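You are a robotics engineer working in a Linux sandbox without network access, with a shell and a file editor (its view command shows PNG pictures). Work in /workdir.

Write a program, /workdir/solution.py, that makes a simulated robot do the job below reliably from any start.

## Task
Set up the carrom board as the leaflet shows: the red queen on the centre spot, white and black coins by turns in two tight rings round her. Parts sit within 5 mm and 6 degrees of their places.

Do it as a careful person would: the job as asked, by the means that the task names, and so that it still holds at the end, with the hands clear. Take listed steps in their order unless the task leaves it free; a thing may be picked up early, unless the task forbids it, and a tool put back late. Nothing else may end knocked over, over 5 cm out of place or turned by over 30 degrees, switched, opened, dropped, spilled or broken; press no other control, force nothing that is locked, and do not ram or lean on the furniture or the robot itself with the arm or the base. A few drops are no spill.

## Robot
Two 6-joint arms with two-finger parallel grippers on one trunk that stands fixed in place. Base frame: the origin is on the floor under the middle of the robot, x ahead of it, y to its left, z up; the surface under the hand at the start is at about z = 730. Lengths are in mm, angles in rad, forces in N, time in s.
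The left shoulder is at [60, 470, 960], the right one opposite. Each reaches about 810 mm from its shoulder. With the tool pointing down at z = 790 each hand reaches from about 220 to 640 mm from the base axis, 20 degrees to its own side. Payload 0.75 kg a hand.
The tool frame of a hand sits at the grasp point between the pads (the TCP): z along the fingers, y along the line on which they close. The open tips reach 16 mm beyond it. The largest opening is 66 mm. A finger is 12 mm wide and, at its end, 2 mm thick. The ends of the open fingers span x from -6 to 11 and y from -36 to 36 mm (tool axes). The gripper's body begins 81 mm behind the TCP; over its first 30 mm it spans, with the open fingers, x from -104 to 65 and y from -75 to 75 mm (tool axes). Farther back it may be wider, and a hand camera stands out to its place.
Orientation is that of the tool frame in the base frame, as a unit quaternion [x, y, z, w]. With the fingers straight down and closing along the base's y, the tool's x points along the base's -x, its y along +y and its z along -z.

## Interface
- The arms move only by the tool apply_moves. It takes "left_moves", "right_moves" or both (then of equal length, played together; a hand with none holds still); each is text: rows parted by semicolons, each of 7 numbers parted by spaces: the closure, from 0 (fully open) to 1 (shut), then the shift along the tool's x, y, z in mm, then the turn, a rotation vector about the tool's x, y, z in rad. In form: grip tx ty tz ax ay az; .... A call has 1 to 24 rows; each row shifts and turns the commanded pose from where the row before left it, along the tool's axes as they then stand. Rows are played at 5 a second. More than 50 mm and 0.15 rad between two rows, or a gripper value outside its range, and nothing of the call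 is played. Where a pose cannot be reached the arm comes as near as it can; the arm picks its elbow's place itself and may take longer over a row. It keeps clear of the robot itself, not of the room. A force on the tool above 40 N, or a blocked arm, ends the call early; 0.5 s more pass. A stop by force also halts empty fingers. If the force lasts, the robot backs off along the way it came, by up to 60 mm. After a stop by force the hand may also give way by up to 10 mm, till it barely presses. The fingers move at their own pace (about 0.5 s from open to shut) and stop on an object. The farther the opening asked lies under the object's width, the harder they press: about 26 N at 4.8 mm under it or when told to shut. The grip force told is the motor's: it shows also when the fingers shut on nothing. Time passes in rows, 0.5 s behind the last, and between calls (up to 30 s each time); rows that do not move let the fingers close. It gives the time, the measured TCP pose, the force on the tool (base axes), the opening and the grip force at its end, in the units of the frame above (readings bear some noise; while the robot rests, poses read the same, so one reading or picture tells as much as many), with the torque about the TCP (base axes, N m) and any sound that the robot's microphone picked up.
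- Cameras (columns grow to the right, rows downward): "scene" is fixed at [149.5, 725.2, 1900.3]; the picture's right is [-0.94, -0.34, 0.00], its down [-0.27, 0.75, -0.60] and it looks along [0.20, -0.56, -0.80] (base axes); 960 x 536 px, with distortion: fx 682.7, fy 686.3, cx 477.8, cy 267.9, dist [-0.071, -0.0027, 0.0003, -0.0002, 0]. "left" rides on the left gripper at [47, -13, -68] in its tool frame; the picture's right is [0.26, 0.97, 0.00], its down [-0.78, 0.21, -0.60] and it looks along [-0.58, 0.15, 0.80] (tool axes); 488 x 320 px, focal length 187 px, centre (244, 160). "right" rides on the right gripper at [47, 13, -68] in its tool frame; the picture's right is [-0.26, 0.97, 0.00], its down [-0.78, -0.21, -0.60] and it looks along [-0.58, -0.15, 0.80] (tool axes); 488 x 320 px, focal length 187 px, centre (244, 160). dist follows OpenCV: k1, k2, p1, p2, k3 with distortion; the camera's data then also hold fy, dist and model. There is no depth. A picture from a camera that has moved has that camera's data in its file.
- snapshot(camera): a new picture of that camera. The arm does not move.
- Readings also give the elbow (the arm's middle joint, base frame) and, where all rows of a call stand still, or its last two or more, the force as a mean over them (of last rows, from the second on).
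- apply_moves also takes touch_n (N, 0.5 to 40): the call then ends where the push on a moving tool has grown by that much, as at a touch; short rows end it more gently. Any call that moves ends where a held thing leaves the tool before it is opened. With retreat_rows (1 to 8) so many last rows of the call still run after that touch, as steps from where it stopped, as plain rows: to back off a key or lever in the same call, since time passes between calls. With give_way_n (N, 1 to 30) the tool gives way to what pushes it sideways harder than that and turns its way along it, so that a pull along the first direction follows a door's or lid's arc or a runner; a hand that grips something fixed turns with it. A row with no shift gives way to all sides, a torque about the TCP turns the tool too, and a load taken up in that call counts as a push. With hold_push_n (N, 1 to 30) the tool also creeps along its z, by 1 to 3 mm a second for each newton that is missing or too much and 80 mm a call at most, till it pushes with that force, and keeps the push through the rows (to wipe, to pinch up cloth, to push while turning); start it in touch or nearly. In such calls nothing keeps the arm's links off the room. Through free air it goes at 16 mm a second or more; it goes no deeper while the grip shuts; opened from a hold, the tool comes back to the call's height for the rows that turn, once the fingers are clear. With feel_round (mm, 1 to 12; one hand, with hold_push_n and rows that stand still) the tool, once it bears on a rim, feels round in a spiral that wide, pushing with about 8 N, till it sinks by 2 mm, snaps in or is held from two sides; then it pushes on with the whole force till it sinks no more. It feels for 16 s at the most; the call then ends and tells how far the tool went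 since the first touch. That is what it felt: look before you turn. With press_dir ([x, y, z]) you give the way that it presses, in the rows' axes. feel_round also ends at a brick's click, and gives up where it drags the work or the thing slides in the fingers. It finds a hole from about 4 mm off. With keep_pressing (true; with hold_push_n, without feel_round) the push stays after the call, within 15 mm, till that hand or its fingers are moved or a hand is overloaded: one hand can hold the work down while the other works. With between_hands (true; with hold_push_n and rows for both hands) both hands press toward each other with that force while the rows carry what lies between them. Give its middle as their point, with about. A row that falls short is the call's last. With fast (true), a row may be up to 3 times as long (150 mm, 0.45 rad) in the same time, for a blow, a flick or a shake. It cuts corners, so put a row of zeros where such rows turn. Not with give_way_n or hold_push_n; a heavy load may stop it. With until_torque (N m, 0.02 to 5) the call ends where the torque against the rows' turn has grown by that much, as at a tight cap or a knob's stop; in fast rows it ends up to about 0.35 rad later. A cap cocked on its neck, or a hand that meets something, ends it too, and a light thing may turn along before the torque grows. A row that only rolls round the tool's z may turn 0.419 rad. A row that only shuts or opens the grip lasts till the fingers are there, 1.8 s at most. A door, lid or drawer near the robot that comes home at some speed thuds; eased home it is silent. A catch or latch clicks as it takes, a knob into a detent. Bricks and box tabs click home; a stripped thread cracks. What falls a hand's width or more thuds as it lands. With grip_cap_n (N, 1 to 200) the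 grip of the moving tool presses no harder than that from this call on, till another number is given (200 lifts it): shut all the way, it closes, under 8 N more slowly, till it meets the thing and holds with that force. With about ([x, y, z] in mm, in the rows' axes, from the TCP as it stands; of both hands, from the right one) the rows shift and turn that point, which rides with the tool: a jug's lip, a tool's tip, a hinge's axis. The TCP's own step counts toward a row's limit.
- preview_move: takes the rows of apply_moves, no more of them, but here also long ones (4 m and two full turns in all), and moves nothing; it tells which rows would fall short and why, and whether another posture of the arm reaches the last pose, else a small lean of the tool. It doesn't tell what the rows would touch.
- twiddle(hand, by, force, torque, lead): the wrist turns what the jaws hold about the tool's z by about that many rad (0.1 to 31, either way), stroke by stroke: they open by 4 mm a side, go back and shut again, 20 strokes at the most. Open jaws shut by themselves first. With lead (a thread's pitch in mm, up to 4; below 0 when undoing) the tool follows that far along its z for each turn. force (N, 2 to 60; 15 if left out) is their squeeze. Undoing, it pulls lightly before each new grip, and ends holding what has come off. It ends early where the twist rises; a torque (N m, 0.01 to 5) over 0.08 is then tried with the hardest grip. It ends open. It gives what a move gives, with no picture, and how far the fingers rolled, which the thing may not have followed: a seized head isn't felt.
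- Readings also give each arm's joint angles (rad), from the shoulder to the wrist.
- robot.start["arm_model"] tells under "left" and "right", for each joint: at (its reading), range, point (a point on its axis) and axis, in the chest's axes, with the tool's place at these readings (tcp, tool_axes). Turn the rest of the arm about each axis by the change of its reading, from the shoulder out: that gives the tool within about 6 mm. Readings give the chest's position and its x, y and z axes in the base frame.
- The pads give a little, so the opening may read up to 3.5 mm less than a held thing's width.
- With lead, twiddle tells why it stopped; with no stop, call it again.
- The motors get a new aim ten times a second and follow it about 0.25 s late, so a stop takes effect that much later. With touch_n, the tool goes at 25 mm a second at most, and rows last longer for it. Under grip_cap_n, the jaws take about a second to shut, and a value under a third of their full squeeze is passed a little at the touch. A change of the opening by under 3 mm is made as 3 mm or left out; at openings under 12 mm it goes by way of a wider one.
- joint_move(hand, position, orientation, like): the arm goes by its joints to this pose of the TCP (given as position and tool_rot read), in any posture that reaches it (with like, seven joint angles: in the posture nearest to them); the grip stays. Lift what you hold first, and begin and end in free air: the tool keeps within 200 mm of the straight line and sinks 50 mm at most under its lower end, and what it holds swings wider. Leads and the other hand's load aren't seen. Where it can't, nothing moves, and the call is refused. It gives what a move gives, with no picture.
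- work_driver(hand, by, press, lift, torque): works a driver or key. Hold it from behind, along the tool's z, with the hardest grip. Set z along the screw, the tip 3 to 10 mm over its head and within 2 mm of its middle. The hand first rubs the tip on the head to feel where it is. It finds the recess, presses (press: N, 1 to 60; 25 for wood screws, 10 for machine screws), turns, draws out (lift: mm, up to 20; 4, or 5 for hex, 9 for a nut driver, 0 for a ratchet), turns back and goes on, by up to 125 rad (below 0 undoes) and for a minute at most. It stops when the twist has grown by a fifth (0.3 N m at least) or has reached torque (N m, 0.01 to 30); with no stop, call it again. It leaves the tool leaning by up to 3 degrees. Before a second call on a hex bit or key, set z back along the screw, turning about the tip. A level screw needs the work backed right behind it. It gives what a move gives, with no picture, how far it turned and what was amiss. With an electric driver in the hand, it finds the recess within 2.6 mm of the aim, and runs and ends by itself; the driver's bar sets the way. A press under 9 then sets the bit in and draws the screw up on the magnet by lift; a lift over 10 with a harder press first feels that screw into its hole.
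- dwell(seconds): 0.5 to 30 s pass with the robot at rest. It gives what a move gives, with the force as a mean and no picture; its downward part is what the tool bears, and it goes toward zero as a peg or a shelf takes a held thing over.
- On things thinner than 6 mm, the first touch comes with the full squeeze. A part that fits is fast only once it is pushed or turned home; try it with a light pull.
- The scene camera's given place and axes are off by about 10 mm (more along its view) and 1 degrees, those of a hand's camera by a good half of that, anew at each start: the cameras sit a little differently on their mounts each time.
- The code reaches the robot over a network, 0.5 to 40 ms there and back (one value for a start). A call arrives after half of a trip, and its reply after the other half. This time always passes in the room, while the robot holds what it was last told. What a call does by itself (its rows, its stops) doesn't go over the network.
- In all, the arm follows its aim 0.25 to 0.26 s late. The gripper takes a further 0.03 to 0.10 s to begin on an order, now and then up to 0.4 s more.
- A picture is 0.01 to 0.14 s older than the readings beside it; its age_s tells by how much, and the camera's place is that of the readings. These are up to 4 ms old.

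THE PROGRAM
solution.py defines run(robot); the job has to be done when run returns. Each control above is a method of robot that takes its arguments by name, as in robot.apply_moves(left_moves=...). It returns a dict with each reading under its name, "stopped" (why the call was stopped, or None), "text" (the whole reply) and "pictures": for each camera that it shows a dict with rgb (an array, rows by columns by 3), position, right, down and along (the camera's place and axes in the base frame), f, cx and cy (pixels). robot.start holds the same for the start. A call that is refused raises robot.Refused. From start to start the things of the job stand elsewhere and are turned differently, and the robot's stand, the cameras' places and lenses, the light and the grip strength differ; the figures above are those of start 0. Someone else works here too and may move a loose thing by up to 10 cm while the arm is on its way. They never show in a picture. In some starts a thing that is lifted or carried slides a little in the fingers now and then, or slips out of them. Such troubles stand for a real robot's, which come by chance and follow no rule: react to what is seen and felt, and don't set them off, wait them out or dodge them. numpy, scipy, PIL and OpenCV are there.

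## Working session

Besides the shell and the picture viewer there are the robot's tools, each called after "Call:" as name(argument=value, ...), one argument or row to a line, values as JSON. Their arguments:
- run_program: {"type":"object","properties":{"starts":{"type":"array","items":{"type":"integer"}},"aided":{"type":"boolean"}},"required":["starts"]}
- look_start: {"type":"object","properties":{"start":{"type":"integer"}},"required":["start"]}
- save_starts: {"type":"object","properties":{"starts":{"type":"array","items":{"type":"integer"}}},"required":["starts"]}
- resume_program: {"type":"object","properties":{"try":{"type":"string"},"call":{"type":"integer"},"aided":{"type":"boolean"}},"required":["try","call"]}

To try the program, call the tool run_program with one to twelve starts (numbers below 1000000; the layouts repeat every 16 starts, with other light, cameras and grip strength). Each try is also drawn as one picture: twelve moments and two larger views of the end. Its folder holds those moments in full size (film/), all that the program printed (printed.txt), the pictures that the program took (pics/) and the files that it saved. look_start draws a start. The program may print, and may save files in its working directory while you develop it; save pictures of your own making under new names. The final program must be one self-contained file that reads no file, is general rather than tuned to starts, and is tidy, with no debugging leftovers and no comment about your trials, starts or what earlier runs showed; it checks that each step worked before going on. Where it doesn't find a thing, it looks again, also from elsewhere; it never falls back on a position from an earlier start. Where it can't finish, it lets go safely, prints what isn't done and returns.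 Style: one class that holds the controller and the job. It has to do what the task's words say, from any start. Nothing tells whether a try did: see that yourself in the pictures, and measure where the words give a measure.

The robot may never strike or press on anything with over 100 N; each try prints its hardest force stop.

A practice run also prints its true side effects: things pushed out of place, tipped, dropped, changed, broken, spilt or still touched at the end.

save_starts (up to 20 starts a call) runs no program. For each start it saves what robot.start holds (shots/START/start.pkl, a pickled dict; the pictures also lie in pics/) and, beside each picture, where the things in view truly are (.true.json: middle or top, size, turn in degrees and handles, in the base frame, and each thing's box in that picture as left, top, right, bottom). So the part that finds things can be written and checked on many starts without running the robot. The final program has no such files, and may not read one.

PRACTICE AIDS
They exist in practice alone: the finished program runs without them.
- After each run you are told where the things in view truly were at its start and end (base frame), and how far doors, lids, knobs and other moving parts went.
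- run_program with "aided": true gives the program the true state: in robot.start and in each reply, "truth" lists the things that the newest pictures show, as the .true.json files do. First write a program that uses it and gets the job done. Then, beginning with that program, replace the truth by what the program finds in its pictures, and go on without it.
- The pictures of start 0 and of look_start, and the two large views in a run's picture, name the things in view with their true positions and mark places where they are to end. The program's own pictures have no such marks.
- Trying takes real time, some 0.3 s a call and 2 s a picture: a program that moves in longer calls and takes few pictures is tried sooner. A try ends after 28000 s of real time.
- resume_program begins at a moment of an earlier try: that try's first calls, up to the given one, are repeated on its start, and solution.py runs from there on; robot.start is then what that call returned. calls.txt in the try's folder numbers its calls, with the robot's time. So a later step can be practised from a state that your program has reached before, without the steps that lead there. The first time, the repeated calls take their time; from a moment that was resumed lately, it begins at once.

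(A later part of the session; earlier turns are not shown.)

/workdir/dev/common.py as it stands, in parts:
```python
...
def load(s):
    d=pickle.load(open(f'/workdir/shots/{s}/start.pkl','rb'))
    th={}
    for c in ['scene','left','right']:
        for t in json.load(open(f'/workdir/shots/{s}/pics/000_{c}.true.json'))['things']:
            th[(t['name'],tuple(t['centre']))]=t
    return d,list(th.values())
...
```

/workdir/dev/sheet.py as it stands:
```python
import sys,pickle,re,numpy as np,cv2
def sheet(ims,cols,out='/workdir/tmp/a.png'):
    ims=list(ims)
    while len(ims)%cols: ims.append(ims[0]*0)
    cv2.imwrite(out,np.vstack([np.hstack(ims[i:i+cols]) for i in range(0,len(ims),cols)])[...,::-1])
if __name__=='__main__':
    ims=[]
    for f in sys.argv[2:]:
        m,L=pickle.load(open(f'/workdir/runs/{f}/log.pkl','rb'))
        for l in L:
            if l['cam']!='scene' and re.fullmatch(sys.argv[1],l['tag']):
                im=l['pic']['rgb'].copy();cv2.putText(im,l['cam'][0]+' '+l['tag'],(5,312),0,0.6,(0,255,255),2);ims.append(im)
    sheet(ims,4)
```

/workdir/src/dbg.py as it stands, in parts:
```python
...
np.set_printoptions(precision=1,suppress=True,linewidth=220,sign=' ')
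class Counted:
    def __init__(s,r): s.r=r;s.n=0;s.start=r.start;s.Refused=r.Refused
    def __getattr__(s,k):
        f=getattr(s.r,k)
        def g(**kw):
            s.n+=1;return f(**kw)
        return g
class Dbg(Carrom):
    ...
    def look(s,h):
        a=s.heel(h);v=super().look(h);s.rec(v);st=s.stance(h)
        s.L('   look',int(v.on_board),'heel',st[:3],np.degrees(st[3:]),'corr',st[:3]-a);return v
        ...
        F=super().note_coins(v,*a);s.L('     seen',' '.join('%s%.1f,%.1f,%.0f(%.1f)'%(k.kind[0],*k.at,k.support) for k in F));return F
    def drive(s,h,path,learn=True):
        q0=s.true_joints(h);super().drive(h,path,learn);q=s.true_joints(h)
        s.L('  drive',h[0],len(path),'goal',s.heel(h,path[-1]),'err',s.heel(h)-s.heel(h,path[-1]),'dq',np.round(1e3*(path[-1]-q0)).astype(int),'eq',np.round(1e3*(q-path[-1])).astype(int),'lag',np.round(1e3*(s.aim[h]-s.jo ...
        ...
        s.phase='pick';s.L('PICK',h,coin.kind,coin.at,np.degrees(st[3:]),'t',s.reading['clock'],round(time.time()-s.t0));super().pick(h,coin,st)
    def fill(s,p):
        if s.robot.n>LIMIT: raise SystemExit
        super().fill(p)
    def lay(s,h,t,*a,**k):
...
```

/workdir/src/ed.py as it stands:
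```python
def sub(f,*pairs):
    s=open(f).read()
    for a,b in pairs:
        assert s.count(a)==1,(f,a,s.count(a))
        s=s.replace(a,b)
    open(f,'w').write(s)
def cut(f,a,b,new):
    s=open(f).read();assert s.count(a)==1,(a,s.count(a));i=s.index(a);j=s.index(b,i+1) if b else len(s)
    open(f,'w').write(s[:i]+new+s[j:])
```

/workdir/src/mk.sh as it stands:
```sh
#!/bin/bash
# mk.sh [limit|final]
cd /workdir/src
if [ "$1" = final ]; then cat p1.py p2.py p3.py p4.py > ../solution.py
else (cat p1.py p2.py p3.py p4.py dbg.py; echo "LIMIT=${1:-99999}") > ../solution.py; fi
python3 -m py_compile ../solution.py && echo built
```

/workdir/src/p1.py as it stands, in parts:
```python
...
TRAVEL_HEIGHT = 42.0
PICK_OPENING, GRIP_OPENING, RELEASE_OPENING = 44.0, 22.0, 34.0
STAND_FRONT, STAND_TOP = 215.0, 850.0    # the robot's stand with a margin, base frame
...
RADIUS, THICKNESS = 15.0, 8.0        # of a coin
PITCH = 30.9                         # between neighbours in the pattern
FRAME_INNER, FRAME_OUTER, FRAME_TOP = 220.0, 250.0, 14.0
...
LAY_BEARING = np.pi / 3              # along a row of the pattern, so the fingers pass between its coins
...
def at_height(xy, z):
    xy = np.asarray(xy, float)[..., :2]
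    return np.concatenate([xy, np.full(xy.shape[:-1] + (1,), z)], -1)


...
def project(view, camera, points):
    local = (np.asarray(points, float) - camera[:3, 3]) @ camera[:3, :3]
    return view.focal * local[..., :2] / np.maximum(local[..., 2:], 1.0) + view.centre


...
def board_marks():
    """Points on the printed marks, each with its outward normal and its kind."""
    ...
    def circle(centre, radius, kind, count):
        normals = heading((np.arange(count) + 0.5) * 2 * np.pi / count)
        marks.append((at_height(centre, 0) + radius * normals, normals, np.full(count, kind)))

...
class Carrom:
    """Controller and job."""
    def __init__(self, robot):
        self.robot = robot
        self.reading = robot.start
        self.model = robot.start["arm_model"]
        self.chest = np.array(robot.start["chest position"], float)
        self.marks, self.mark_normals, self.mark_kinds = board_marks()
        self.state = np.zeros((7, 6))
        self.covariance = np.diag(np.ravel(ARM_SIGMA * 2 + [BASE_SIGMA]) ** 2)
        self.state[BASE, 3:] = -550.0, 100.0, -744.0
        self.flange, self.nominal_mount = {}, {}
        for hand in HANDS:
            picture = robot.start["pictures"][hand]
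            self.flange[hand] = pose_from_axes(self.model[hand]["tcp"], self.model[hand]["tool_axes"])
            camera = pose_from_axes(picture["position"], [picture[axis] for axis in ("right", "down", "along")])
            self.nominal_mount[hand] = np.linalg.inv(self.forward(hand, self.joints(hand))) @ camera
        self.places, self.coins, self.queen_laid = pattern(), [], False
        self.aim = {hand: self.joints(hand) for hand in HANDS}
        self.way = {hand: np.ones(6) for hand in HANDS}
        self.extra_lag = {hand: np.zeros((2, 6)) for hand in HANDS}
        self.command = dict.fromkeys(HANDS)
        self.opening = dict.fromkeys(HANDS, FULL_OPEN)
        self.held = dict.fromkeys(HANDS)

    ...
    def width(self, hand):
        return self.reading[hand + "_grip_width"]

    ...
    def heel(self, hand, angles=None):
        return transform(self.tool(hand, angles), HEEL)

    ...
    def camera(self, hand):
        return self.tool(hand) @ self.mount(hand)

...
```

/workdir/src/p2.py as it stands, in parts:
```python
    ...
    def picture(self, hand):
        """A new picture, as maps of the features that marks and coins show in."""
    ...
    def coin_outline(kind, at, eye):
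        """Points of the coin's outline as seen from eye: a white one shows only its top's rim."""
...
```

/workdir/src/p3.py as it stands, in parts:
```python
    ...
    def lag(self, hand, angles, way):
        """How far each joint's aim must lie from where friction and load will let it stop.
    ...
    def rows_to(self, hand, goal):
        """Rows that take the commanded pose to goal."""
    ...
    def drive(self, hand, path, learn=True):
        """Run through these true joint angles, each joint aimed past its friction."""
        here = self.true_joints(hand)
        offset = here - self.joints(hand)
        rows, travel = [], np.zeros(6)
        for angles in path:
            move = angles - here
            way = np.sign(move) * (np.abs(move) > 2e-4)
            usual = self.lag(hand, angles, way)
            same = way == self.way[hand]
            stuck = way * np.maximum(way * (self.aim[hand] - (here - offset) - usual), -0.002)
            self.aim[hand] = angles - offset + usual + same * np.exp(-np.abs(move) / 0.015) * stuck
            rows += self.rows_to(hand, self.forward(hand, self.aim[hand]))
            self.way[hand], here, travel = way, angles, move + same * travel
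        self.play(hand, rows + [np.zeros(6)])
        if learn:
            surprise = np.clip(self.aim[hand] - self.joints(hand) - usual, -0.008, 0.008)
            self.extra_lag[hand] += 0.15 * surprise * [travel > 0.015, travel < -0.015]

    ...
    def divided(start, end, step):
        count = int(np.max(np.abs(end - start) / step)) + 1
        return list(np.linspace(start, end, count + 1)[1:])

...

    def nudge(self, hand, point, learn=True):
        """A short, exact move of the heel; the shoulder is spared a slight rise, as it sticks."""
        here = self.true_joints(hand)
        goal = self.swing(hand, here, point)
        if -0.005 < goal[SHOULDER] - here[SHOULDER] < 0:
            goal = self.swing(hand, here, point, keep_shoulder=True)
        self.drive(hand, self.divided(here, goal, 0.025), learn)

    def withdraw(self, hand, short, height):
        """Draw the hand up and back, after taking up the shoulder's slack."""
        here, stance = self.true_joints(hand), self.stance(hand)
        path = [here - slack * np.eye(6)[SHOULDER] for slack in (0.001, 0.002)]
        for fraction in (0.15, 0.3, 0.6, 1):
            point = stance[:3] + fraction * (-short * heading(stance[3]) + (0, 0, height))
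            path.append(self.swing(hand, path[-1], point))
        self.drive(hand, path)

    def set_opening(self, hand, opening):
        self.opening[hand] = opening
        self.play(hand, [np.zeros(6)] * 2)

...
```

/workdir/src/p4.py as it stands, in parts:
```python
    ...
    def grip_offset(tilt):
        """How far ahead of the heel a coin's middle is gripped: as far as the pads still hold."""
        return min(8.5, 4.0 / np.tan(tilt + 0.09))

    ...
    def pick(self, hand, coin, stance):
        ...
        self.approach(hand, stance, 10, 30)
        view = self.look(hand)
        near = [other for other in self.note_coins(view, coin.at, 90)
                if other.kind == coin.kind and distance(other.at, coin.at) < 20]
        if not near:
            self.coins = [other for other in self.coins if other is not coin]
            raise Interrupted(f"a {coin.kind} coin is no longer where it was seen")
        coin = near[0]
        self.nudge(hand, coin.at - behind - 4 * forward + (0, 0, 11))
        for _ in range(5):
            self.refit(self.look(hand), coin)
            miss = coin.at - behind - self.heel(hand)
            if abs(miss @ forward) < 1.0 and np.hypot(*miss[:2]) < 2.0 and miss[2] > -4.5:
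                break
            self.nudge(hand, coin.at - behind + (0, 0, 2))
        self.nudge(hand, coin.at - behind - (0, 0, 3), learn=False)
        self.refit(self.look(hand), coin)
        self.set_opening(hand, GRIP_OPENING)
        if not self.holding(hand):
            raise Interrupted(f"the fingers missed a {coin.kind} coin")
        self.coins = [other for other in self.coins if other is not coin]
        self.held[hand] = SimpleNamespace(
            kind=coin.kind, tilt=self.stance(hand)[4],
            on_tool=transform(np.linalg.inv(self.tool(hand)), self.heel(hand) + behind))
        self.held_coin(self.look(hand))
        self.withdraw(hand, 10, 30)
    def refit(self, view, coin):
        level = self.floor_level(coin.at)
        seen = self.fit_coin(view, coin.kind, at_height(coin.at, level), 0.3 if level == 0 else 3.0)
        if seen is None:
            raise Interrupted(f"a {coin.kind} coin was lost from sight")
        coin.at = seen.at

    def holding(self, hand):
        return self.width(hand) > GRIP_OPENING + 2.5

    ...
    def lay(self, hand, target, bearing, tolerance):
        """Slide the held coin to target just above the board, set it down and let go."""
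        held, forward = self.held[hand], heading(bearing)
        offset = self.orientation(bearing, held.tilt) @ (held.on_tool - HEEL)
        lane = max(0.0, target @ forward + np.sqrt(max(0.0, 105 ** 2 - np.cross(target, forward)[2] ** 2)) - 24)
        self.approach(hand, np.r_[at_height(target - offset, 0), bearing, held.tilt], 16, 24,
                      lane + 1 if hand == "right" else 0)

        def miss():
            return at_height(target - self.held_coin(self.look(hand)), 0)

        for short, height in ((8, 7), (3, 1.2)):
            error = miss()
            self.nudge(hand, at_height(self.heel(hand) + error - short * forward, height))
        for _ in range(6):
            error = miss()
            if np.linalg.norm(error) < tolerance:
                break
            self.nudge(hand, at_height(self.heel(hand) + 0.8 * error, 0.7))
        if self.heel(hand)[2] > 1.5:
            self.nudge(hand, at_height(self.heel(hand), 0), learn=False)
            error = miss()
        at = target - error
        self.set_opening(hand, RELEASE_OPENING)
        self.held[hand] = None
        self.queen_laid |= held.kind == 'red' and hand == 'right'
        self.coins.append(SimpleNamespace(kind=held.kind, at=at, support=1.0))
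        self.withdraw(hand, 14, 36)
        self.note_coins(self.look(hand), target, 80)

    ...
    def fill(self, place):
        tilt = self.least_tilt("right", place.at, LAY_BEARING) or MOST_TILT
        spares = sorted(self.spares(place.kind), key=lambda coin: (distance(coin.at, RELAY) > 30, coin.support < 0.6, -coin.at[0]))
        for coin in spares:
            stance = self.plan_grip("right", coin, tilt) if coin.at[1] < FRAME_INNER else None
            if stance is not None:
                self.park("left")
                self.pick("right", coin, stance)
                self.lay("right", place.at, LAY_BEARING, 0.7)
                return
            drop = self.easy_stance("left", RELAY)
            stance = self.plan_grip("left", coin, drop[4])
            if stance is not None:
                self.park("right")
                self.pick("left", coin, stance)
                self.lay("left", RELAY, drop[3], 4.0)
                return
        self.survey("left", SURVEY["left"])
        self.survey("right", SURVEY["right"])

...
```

```bash
cd /workdir/src; cat > pic.py <<'EOF'
import sys,pickle,os,glob
sys.path.insert(0,'/workdir/dev')
exec(open('/workdir/src/p1.py').read()+open('/workdir/src/p2.py').read())
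from sheet import sheet
np.set_printoptions(precision=2,suppress=True,linewidth=180)
def views(run): return {v['n']:v for v in pickle.load(open(f'/workdir/runs/{run}/views.pkl','rb'))}
def rgb(run,v): return cv2.imread(f"/workdir/runs/{run}/pics/{v['n']:03d}_{v['hand']}.png")[...,::-1].copy()
def replay(run,v):
    c=Carrom.__new__(Carrom);c.marks,c.mark_normals,c.mark_kinds=board_marks()
    c.robot=SimpleNamespace(snapshot=lambda camera:{'pictures':{camera:dict(rgb=rgb(run,v),f=v['f'],cx=244,cy=160)}})
    c.camera=lambda h:v['camera'];c.mount=lambda h:v['mount'];c.width=lambda h:v['width'];c.tool=lambda h:v['tool']
    c.queen_laid=True;c.coins=[SimpleNamespace(kind=k,at=a) for k,a in v['coins']];c.held={v['hand']:None}
    return c,c.picture(v['hand'])
def dots(im,U,col,k,o):
    for u in U:
        cv2.circle(im,tuple(int(x) for x in np.clip((u-o+.5)*k-.5,-9,9999).round()),1 if k>2 else 0,col,-1)
if __name__=='__main__':
    run=sys.argv[1];V=views(run);ims=[];mode=sys.argv[2]
    k,o,sz,cols={'z':(3,np.array([140,20]),(200,170),3),'f':(1,np.array([0,0]),(488,320),4),'m':(2,np.array([110,0]),(260,200),3)}[mode[0]]
    for n in sys.argv[3:]:
        for n in([m for m in V if int(n.split('-')[0])<=m<=int(n.split('-')[-1])]):
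            v=V[n];c,view=replay(run,v)
            im=cv2.resize(rgb(run,v)[o[1]:o[1]+sz[1],o[0]:o[0]+sz[0]],None,fx=k,fy=k,interpolation=cv2.INTER_CUBIC)
            if 'o' in mode:
                for kind,g,at,s in v['fits']:
                    if at is not None: dots(im,project(view,view.camera,c.coin_outline(kind,at,view.camera[:3,3])[0]),{'white':(0,0,255),'black':(255,255,0),'red':(0,255,255)}[kind],k,o)
                if v['on']: dots(im,project(view,view.camera,c.marks),(0,255,0),k,o)
            cv2.putText(im,str(n),(5,im.shape[0]-8),0,0.7,(0,255,255),2);ims.append(im)
    sheet(ims,min(cols,len(ims)))
EOF
python3 pic.py 008_start1 zo 129-136 178-187
```

```text
[ WARN:0@0.682] global loadsave.cpp:275 findDecoder imread_('/workdir/runs/008_start1/pics/178_right.png'): can't open/read file: check file path/integrity
Traceback (most recent call last):
  File "/workdir/src/pic.py", line 22, in <module>
    v=V[n];c,view=replay(run,v)
                  ~~~~~~^^^^^^^
  File "/workdir/src/pic.py", line 13, in replay
    return c,c.picture(v['hand'])
             ~~~~~~~~~^^^^^^^^^^^
  File "<string>", line 281, in picture
  File "/workdir/src/pic.py", line 10, in <lambda>
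    c.robot=SimpleNamespace(snapshot=lambda camera:{'pictures':{camera:dict(rgb=rgb(run,v),f=v['f'],cx=244,cy=160)}})
                                                                                ~~~^^^^^^^
  File "/workdir/src/pic.py", line 7, in rgb
    def rgb(run,v): return cv2.imread(f"/workdir/runs/{run}/pics/{v['n']:03d}_{v['hand']}.png")[...,::-1].copy()
                           ~~~~~~~~~~~~~~~~~~~~~~~~~~~~~~~~~~~~~~~~~~~~~~~~~~~~~~~~~~~~~~~~~~~~^^^^^^^^^^
TypeError: 'NoneType' object is not subscriptable
```

View /workdir/tmp/a.png

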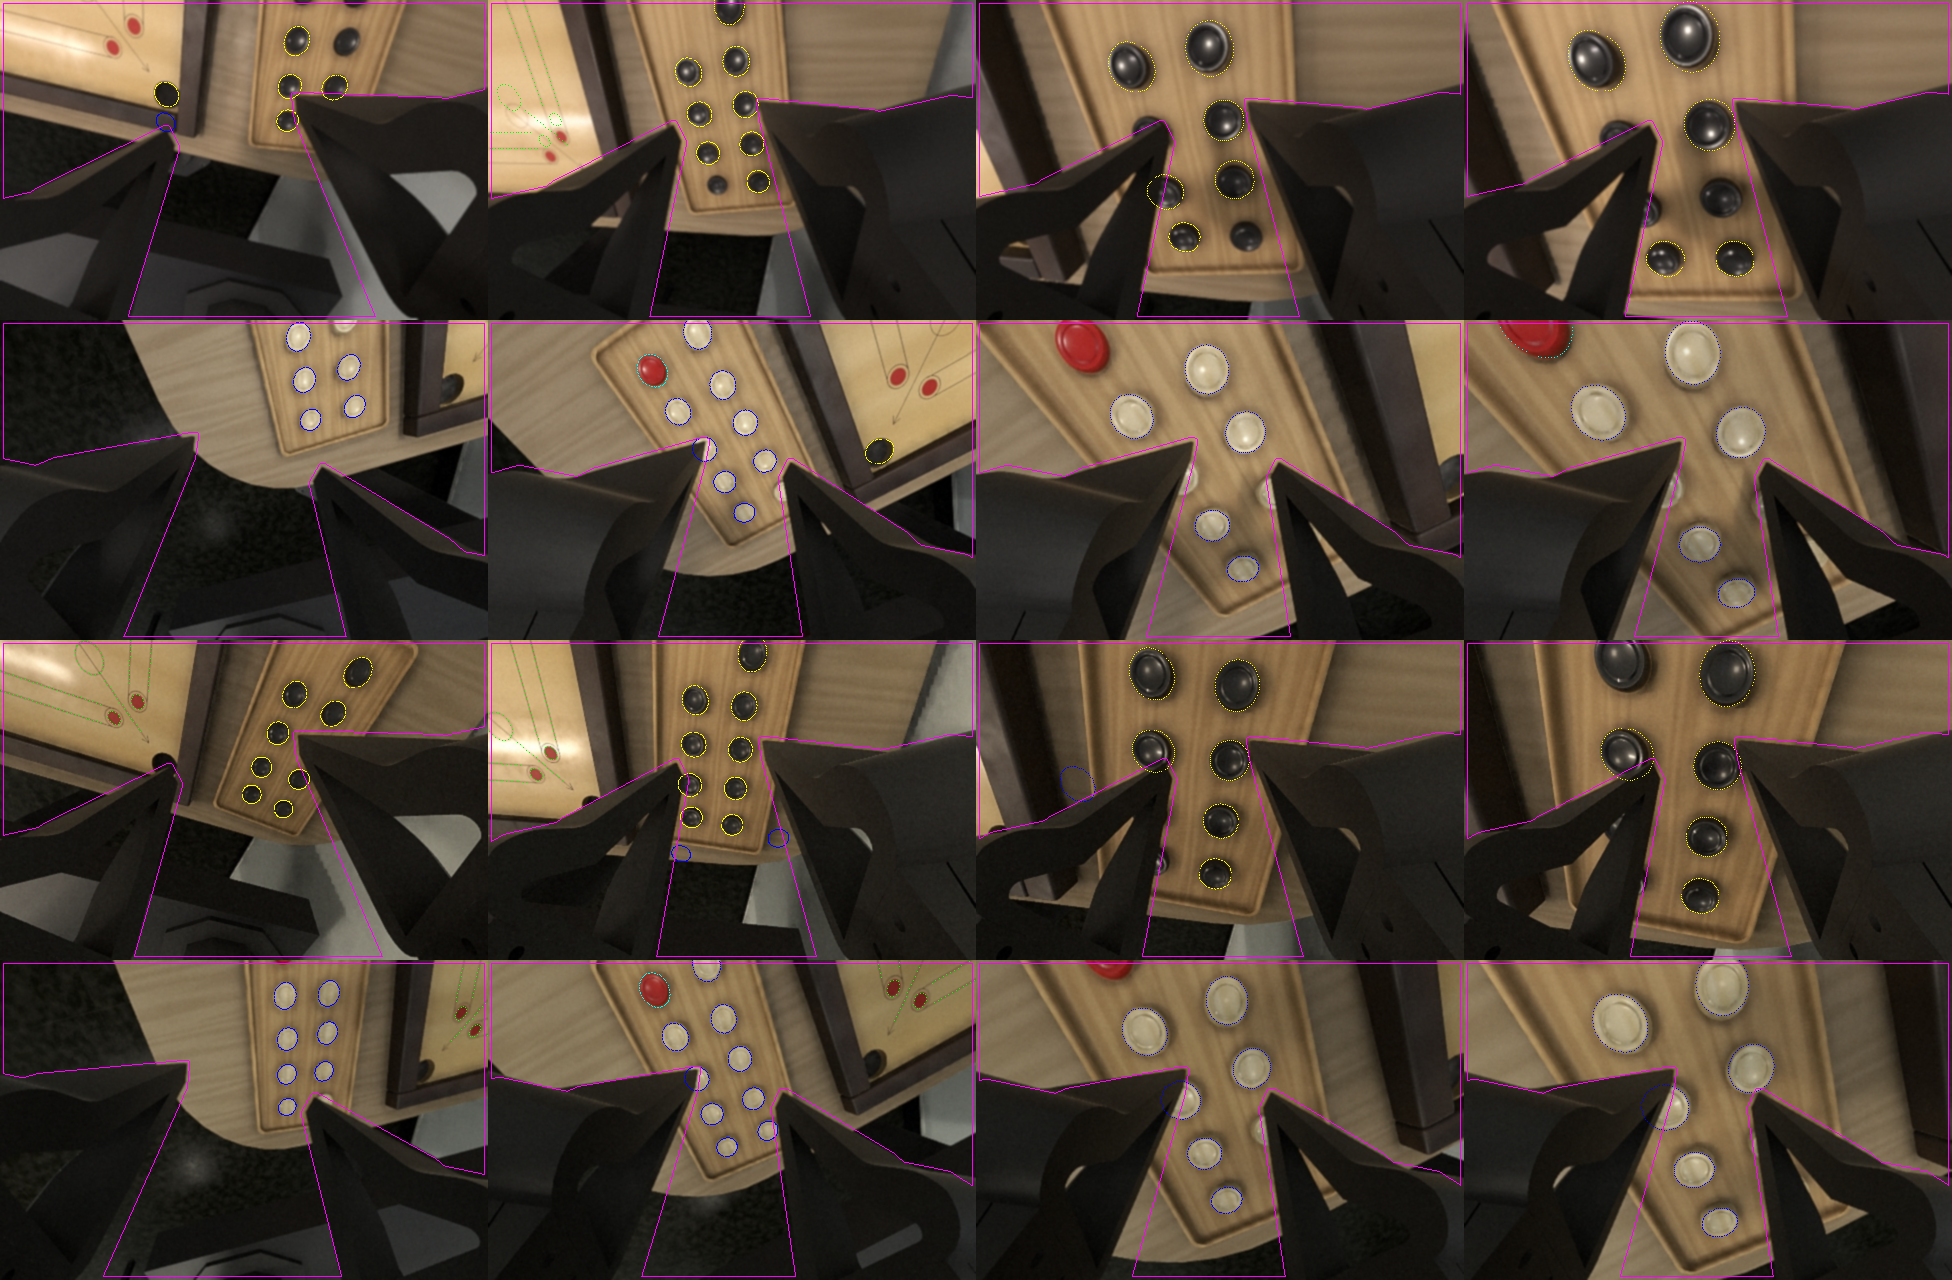

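```bash
cd /workdir/runs/008_start1; ls pics | grep png | tr '\n' ' '; du -sh .; cd /workdir/src; python3 pic.py 008_start1 zo 127-136 152-161
```

```text
000_left.png 000_right.png 000_scene.png 005_right.png 008_right.png 010_right.png 013_right.png 016_right.png 018_right.png 021_right.png 024_right.png 026_right.png 029_right.png 031_right.png 034_right.png 036_right.png 040_left.png 042_left.png 044_left.png 048_left.png 050_left.png 052_left.png 056_left.png 058_left.png 060_left.png 063_left.png 065_left.png 067_left.png 071_left.png 073_left.png 076_left.png 078_left.png 080_left.png 084_left.png 086_left.png 088_left.png 092_left.png 096_right.png 098_right.png 100_right.png 102_right.png 104_right.png 110_right.png 112_right.png 114_right.png 117_right.png 120_right.png 125_right.png 127_right.png 129_right.png 131_right.png 133_right.png 136_right.png 138_right.png 140_right.png 145_right.png 147_right.png 149_right.png 151_right.png 153_right.png 157_right.png 162_right.png 164_right.png 166_right.png 168_right.png 170_right.png 175_right.png 177_right.png 180_right.png 182_right.png 185_right.png 189_right.png 191_right.png 193_right.png 195_right.png 197_right.png 199_right.png 204_right.png 206_right.png 208_right.png 210_right.png 213_right.png 217_right.png 219_right.png 221_right.png 223_right.png 225_right.png 227_right.png 229_right.png 231_right.png 236_right.png 238_right.png 240_right.png 242_right.png 244_right.png 246_right.png 248_right.png 250_right.png 254_right.png 257_right.png 260_right.png 262_right.png 264_right.png 266_right.png 268_right.png 270_right.png 274_right.png 276_right.png 281_right.png 283_right.png 285_right.png 287_right.png 289_right.png 291_right.png 293_right.png 295_right.png 298_right.png 302_right.png 305_right.png 307_right.png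 309_right.png 311_right.png 313_right.png 315_right.png 318_right.png 320_right.png 325_right.png 327_right.png 329_right.png 331_right.png 333_right.png 335_right.png 337_right.png 339_right.png 343_right.png 346_right.png 349_right.png 351_right.png 353_right.png 355_right.png 357_right.png 359_right.png 364_right.png 366_right.png 368_right.png 370_right.png 372_right.png 375_right.png 380_right.png 382_right.png 384_right.png 386_right.png 388_right.png 390_right.png 392_right.png 397_right.png 399_right.png 401_right.png 403_right.png 405_right.png 407_right.png 409_right.png 411_right.png 414_right.png 417_right.png 420_right.png 423_right.png 425_right.png 429_left.png 431_left.png 433_left.png 435_left.png 437_left.png 441_left.png 443_left.png 445_left.png 447_left.png 450_left.png 453_right.png 455_right.png 457_right.png 459_right.png 461_right.png 465_right.png 467_right.png 469_right.png 471_right.png 473_right.png 475_right.png 477_right.png 480_right.png 49M	.[ WARN:0@0.384] global loadsave.cpp:275 findDecoder imread_('/workdir/runs/008_start1/pics/152_right.png'): can't open/read file: check file path/integrity
Traceback (most recent call last):
  File "/workdir/src/pic.py", line 22, in <module>
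    v=V[n];c,view=replay(run,v)
                  ~~~~~~^^^^^^^
  File "/workdir/src/pic.py", line 13, in replay
    return c,c.picture(v['hand'])
             ~~~~~~~~~^^^^^^^^^^^
  File "<string>", line 281, in picture
  File "/workdir/src/pic.py", line 10, in <lambda>
    c.robot=SimpleNamespace(snapshot=lambda camera:{'pictures':{camera:dict(rgb=rgb(run,v),f=v['f'],cx=244,cy=160)}})
                                                                                ~~~^^^^^^^
  File "/workdir/src/pic.py", line 7, in rgb
    def rgb(run,v): return cv2.imread(f"/workdir/runs/{run}/pics/{v['n']:03d}_{v['hand']}.png")[...,::-1].copy()
                           ~~~~~~~~~~~~~~~~~~~~~~~~~~~~~~~~~~~~~~~~~~~~~~~~~~~~~~~~~~~~~~~~~~~~^^^^^^^^^^
TypeError: 'NoneType' object is not subscriptable
```

```bash
cd /workdir/runs/008_start1; head -12 calls.txt | cut -c1-100; cut -d' ' -f4- calls.txt | sort | uniq -c | cut -c1-100 | sort -rn | head; cd /workdir/src; python3 - <<'EOF'
from ed import *
cut('pic.py','def views(run)','def replay','''def views(run):
    V=pickle.load(open(f'/workdir/runs/{run}/views.pkl','rb'))
    F=sorted([f for f in glob.glob(f'/workdir/runs/{run}/pics/*.png') if '/000_' not in f],key=lambda f:int(os.path.basename(f).split('_')[0]))
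    for v,f in zip(V,F): v['file']=f
    return {v['n']:v for v in V if 'file' in v}
def rgb(run,v): return cv2.imread(v['file'])[...,::-1].copy()
''')
EOF
python3 pic.py 008_start1 zo 129-136 178-187
```

```text
1 1.9 s joint_move
2 3.5 s joint_move
3 5.9 s apply_moves
4 5.9 s snapshot
5 8.1 s apply_moves
6 9.1 s apply_moves
7 9.1 s snapshot
8 10.2 s apply_moves
9 10.3 s snapshot
10 11.4 s apply_moves
11 11.4 s snapshot
12 13.0 s apply_moves
    250 apply_moves
    188 snapshot
      2 joint_move
```

View /workdir/tmp/a.png

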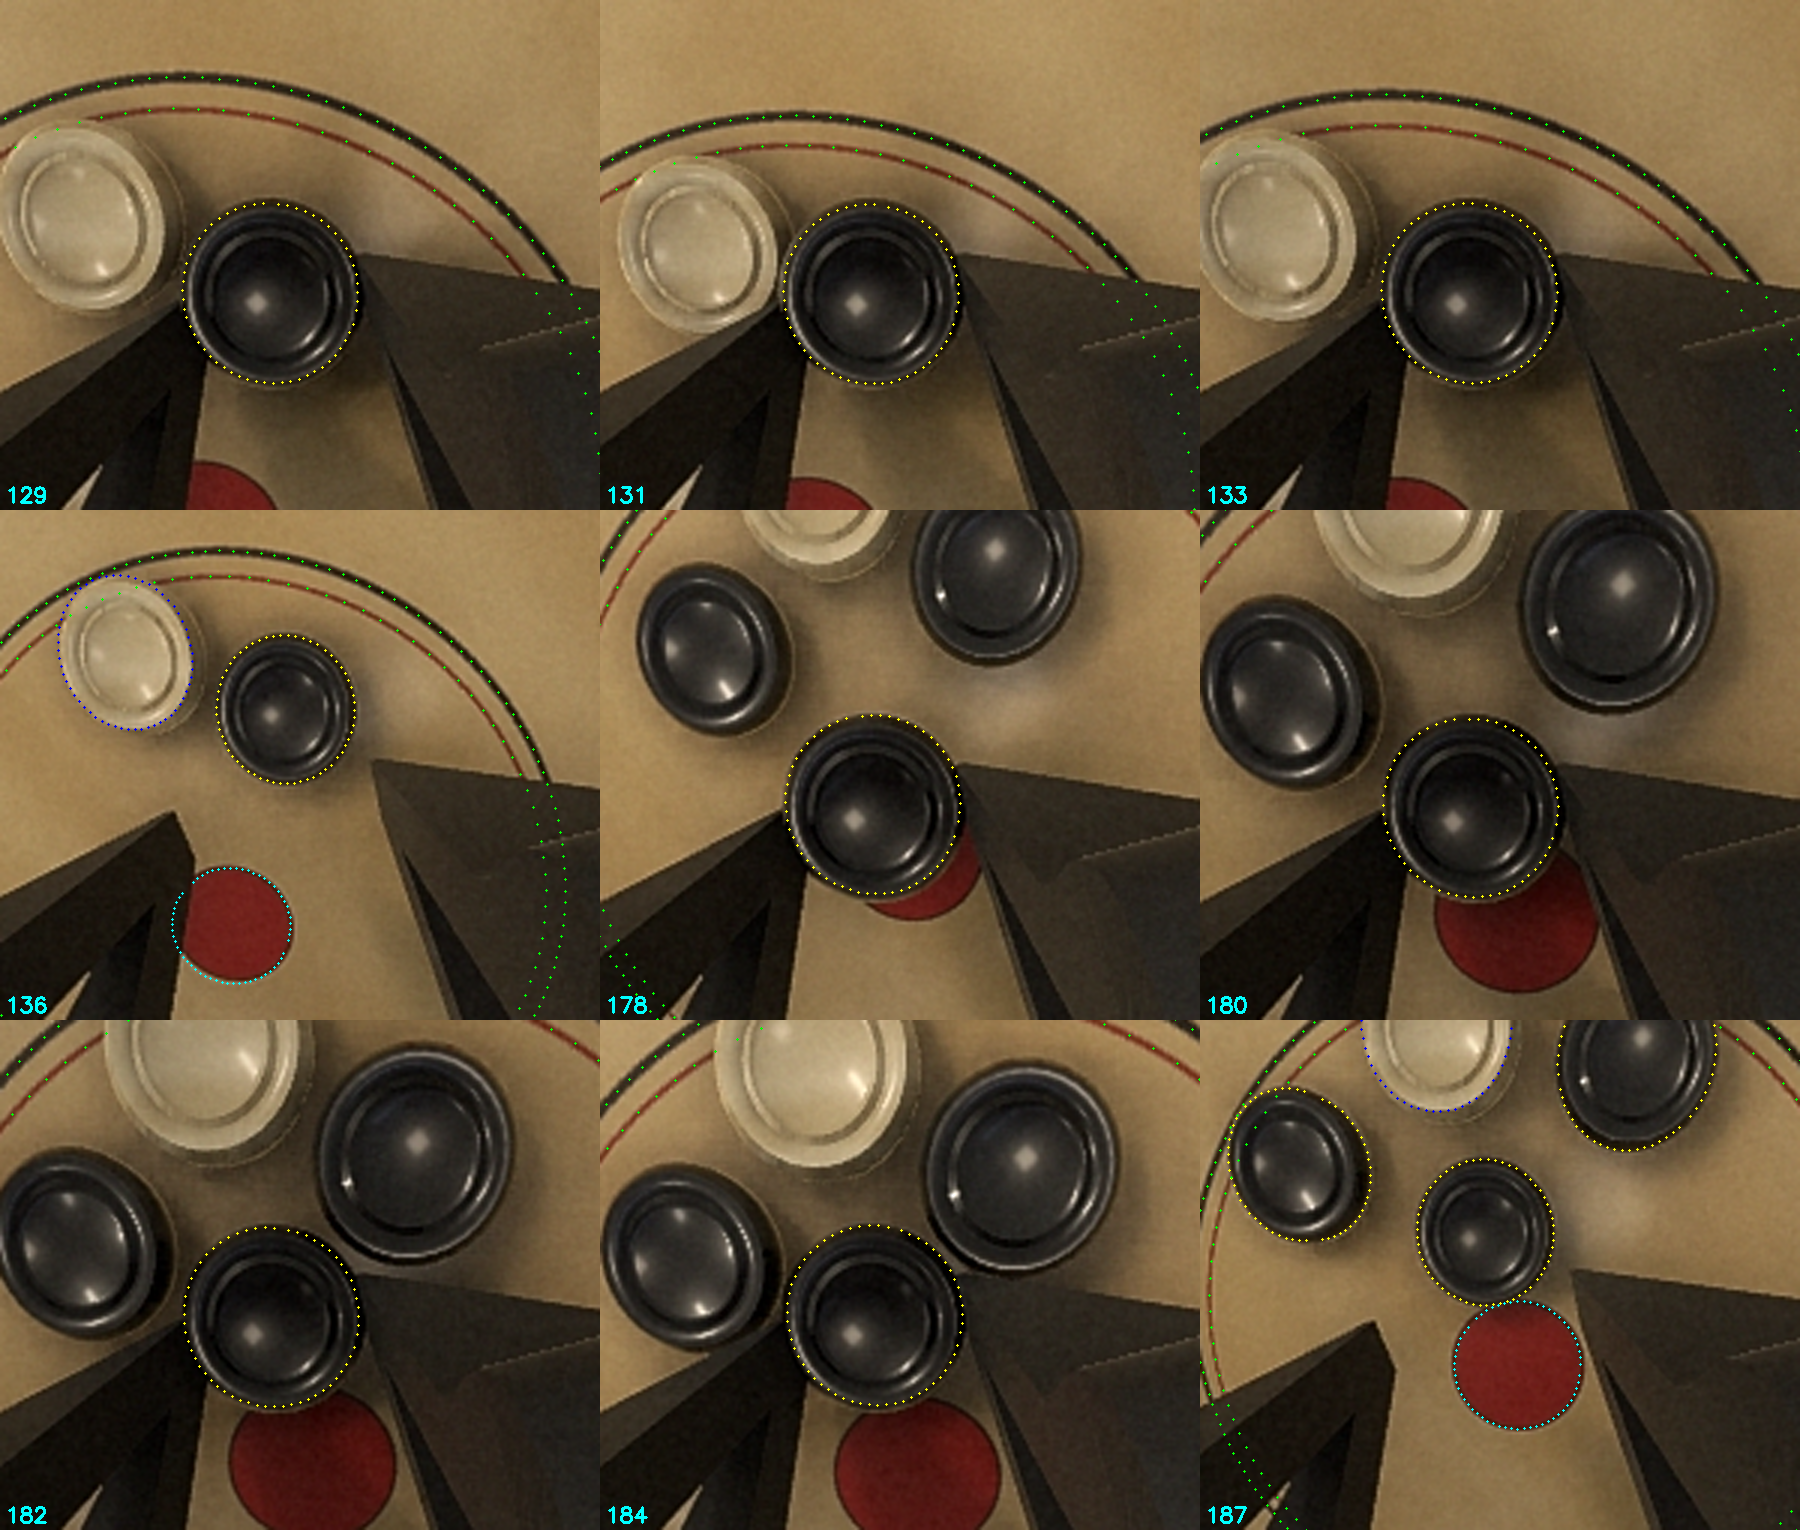

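```bash
cd /workdir/src && python3 - <<'EOF'
from ed import *
cut('p3.py','            way = np.sign(move) * (np.abs(move) > 2e-4)','            rows += self.rows_to(hand, self.forward','''            way = np.sign(move) * (np.abs(move) > 2e-4)
            usual = self.lag(hand, angles, way)
            same = way == self.way[hand]
            local = self.aim[hand] - (here - offset) - self.lag(hand, here, self.way[hand])
            local = np.where(same | (way == 0), local, np.clip(local, -0.004, 0.004))
            self.aim[hand] = angles - offset + usual + np.exp(-np.abs(move) / 0.02) * local
''')
sub('p1.py',("44.0, 22.0, 34.0","44.0, 24.8, 31.2"),("PITCH = 30.9 ","PITCH = 31.2 "))
sub('p3.py',("self.divided(here, goal, 0.025), learn)","self.divided(here, goal, pace), learn)"),("def nudge(self, hand, point, learn=True):","def nudge(self, hand, point, pace=0.025, learn=True):"),
("for fraction in (0.15, 0.3, 0.6, 1):","for fraction in (0.06, 0.13, 0.22, 0.35, 0.6, 1):"))
sub('p4.py',("return min(8.5, 4.0 / np.tan(tilt + 0.09))","return min(GRIP[0], 4.6 / np.tan(tilt + 0.09)) + GRIP[1]"),
("self.width(hand) > GRIP_OPENING + 2.5","self.width(hand) > GRIP_OPENING + 1.5"),
("        self.set_opening(hand, RELEASE_OPENING)\n","        self.set_opening(hand, (GRIP_OPENING + RELEASE_OPENING) / 2)\n        self.set_opening(hand, RELEASE_OPENING)\n        self.look(hand)\n"),
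("self.nudge(hand, at_height(self.heel(hand) + error - short * forward, height))","self.nudge(hand, at_height(self.heel(hand) + error - short * forward, height), 0.025 if height > 5 else 0.012)"),
("for short, height in ((8, 7), (3, 1.2)):","for short, height in ((9, 7), (3.5, 1.0)):"),
("            if np.linalg.norm(error) < tolerance:\n                break\n            self.nudge(hand, at_height(self.heel(hand) + 0.8 * error, 0.7))",
 "            if np.linalg.norm(error) < tolerance:\n                break\n            self.nudge(hand, at_height(self.heel(hand) + error - 0.35 * (error @ forward) * forward, 0.3), 0.004)"),
("self.lay(\"right\", place.at, LAY_BEARING, 0.7)","self.lay(\"right\", place.at, LAY_BEARING, 0.9)"))
cut('p4.py',"        self.nudge(hand, coin.at - behind - 4 * forward","        self.set_opening(hand, GRIP_OPENING)",'''        self.nudge(hand, coin.at - behind - 6 * forward + (0, 0, 11))
        self.refit(self.look(hand), coin)
        self.nudge(hand, coin.at - behind - 2.5 * forward + (0, 0, 1))
        for _ in range(6):
            self.refit(self.look(hand), coin)
            miss = coin.at - behind - self.heel(hand)
            if abs(miss @ forward) < 0.8 and np.hypot(*miss[:2]) < 1.5 and miss[2] > -1.0:
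                break
            self.nudge(hand, coin.at - behind - 0.25 * (miss @ forward) * forward - (0, 0, 1), 0.012, learn=False)
''')
sub('dbg.py',("def drive(s,h,path,learn=True):","def drive(s,h,path,learn=True):"),("    def fill(s,p):\n","    def fill(s,p):\n        s.k=getattr(s,'k',0)+1;GRIP[1]=[0,1,2][s.k%3]\n"),("class Counted:","GRIP=[9.5,0]\nclass Counted:"))
EOF
./mk.sh 420
```

```text
built
```

Call:
run_program(
  starts=[1],
)

```text
start 1: the program ran to its end; ended at 443 s after 426 calls; force stops 0; side effects: none; picture: runs/009_start1/film.png
truly, at the start (base frame, mm): carrom board middle [538.0, -97.0, 744.0], turned -90.0 degrees; red queen middle [538.0, 304.0, 740.0], turned -8.0 degrees; white carrom coin middle [330.0, 268.0, 740.0], turned -8.0 degrees; white carrom coin middle [381.0, 265.0, 740.0], turned -8.0 degrees; white carrom coin middle [433.0, 257.0, 740.0], turned -8.0 degrees; white carrom coin middle [480.0, 253.0, 740.0], turned -8.0 degrees; white carrom coin middle [533.0, 243.0, 740.0], turned -8.0 degrees; white carrom coin middle [339.0, 328.0, 740.0], turned -8.0 degrees; white carrom coin middle [391.0, 322.0, 740.0], turned -8.0 degrees; white carrom coin middle [438.0, 314.0, 740.0], turned -8.0 degrees; white carrom coin middle [490.0, 310.0, 740.0], turned -8.0 degrees; black carrom coin middle [326.0, -494.0, 740.0], turned -5.0 degrees; black carrom coin middle [380.0, -496.0, 740.0], turned -5.0 degrees; black carrom coin middle [430.0, -499.0, 740.0], turned -5.0 degrees; black carrom coin middle [478.0, -501.0, 740.0], turned -5.0 degrees; black carrom coin middle [528.0, -507.0, 740.0], turned -5.0 degrees
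truly, at the end (base frame, mm): carrom board middle [538.0, -97.0, 744.0], turned -90.0 degrees; red queen middle [539.0, 303.0, 740.0], turned -8.0 degrees; white carrom coin middle [331.0, 268.0, 740.0], turned -8.0 degrees; white carrom coin middle [381.0, 265.0, 740.0], turned -8.0 degrees; white carrom coin middle [433.0, 31.0, 748.0], turned -8.0 degrees; white carrom coin middle [601.0, -97.0, 748.0], turned -50.0 degrees; white carrom coin middle [570.0, -42.0, 748.0], turned -41.0 degrees; white carrom coin middle [340.0, 328.0, 740.0], turned -8.0 degrees; white carrom coin middle [391.0, 321.0, 740.0], turned -8.0 degrees; white carrom coin middle [571.0, -99.0, 748.0], turned -48.0 degrees; black carrom coin middle [327.0, -496.0, 740.0], turned -4.0 degrees; black carrom coin middle [381.0, -497.0, 740.0], turned -4.0 degrees; black carrom coin middle [431.0, -500.0, 740.0], turned -5.0 degrees; black carrom coin middle [479.0, -502.0, 740.0], turned -5.0 degrees; black carrom coin middle [537.0, -42.0, 748.0], turned 23.0 degrees; black carrom coin middle [334.0, -437.0, 740.0], turned -4.0 degrees
calls 426 real 264 err w2.4 b1.4 b2.1 b1.1 w0.7 w0.9 -- w1.9 -- -- -- -- -- -- -- -- -- -- --
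```

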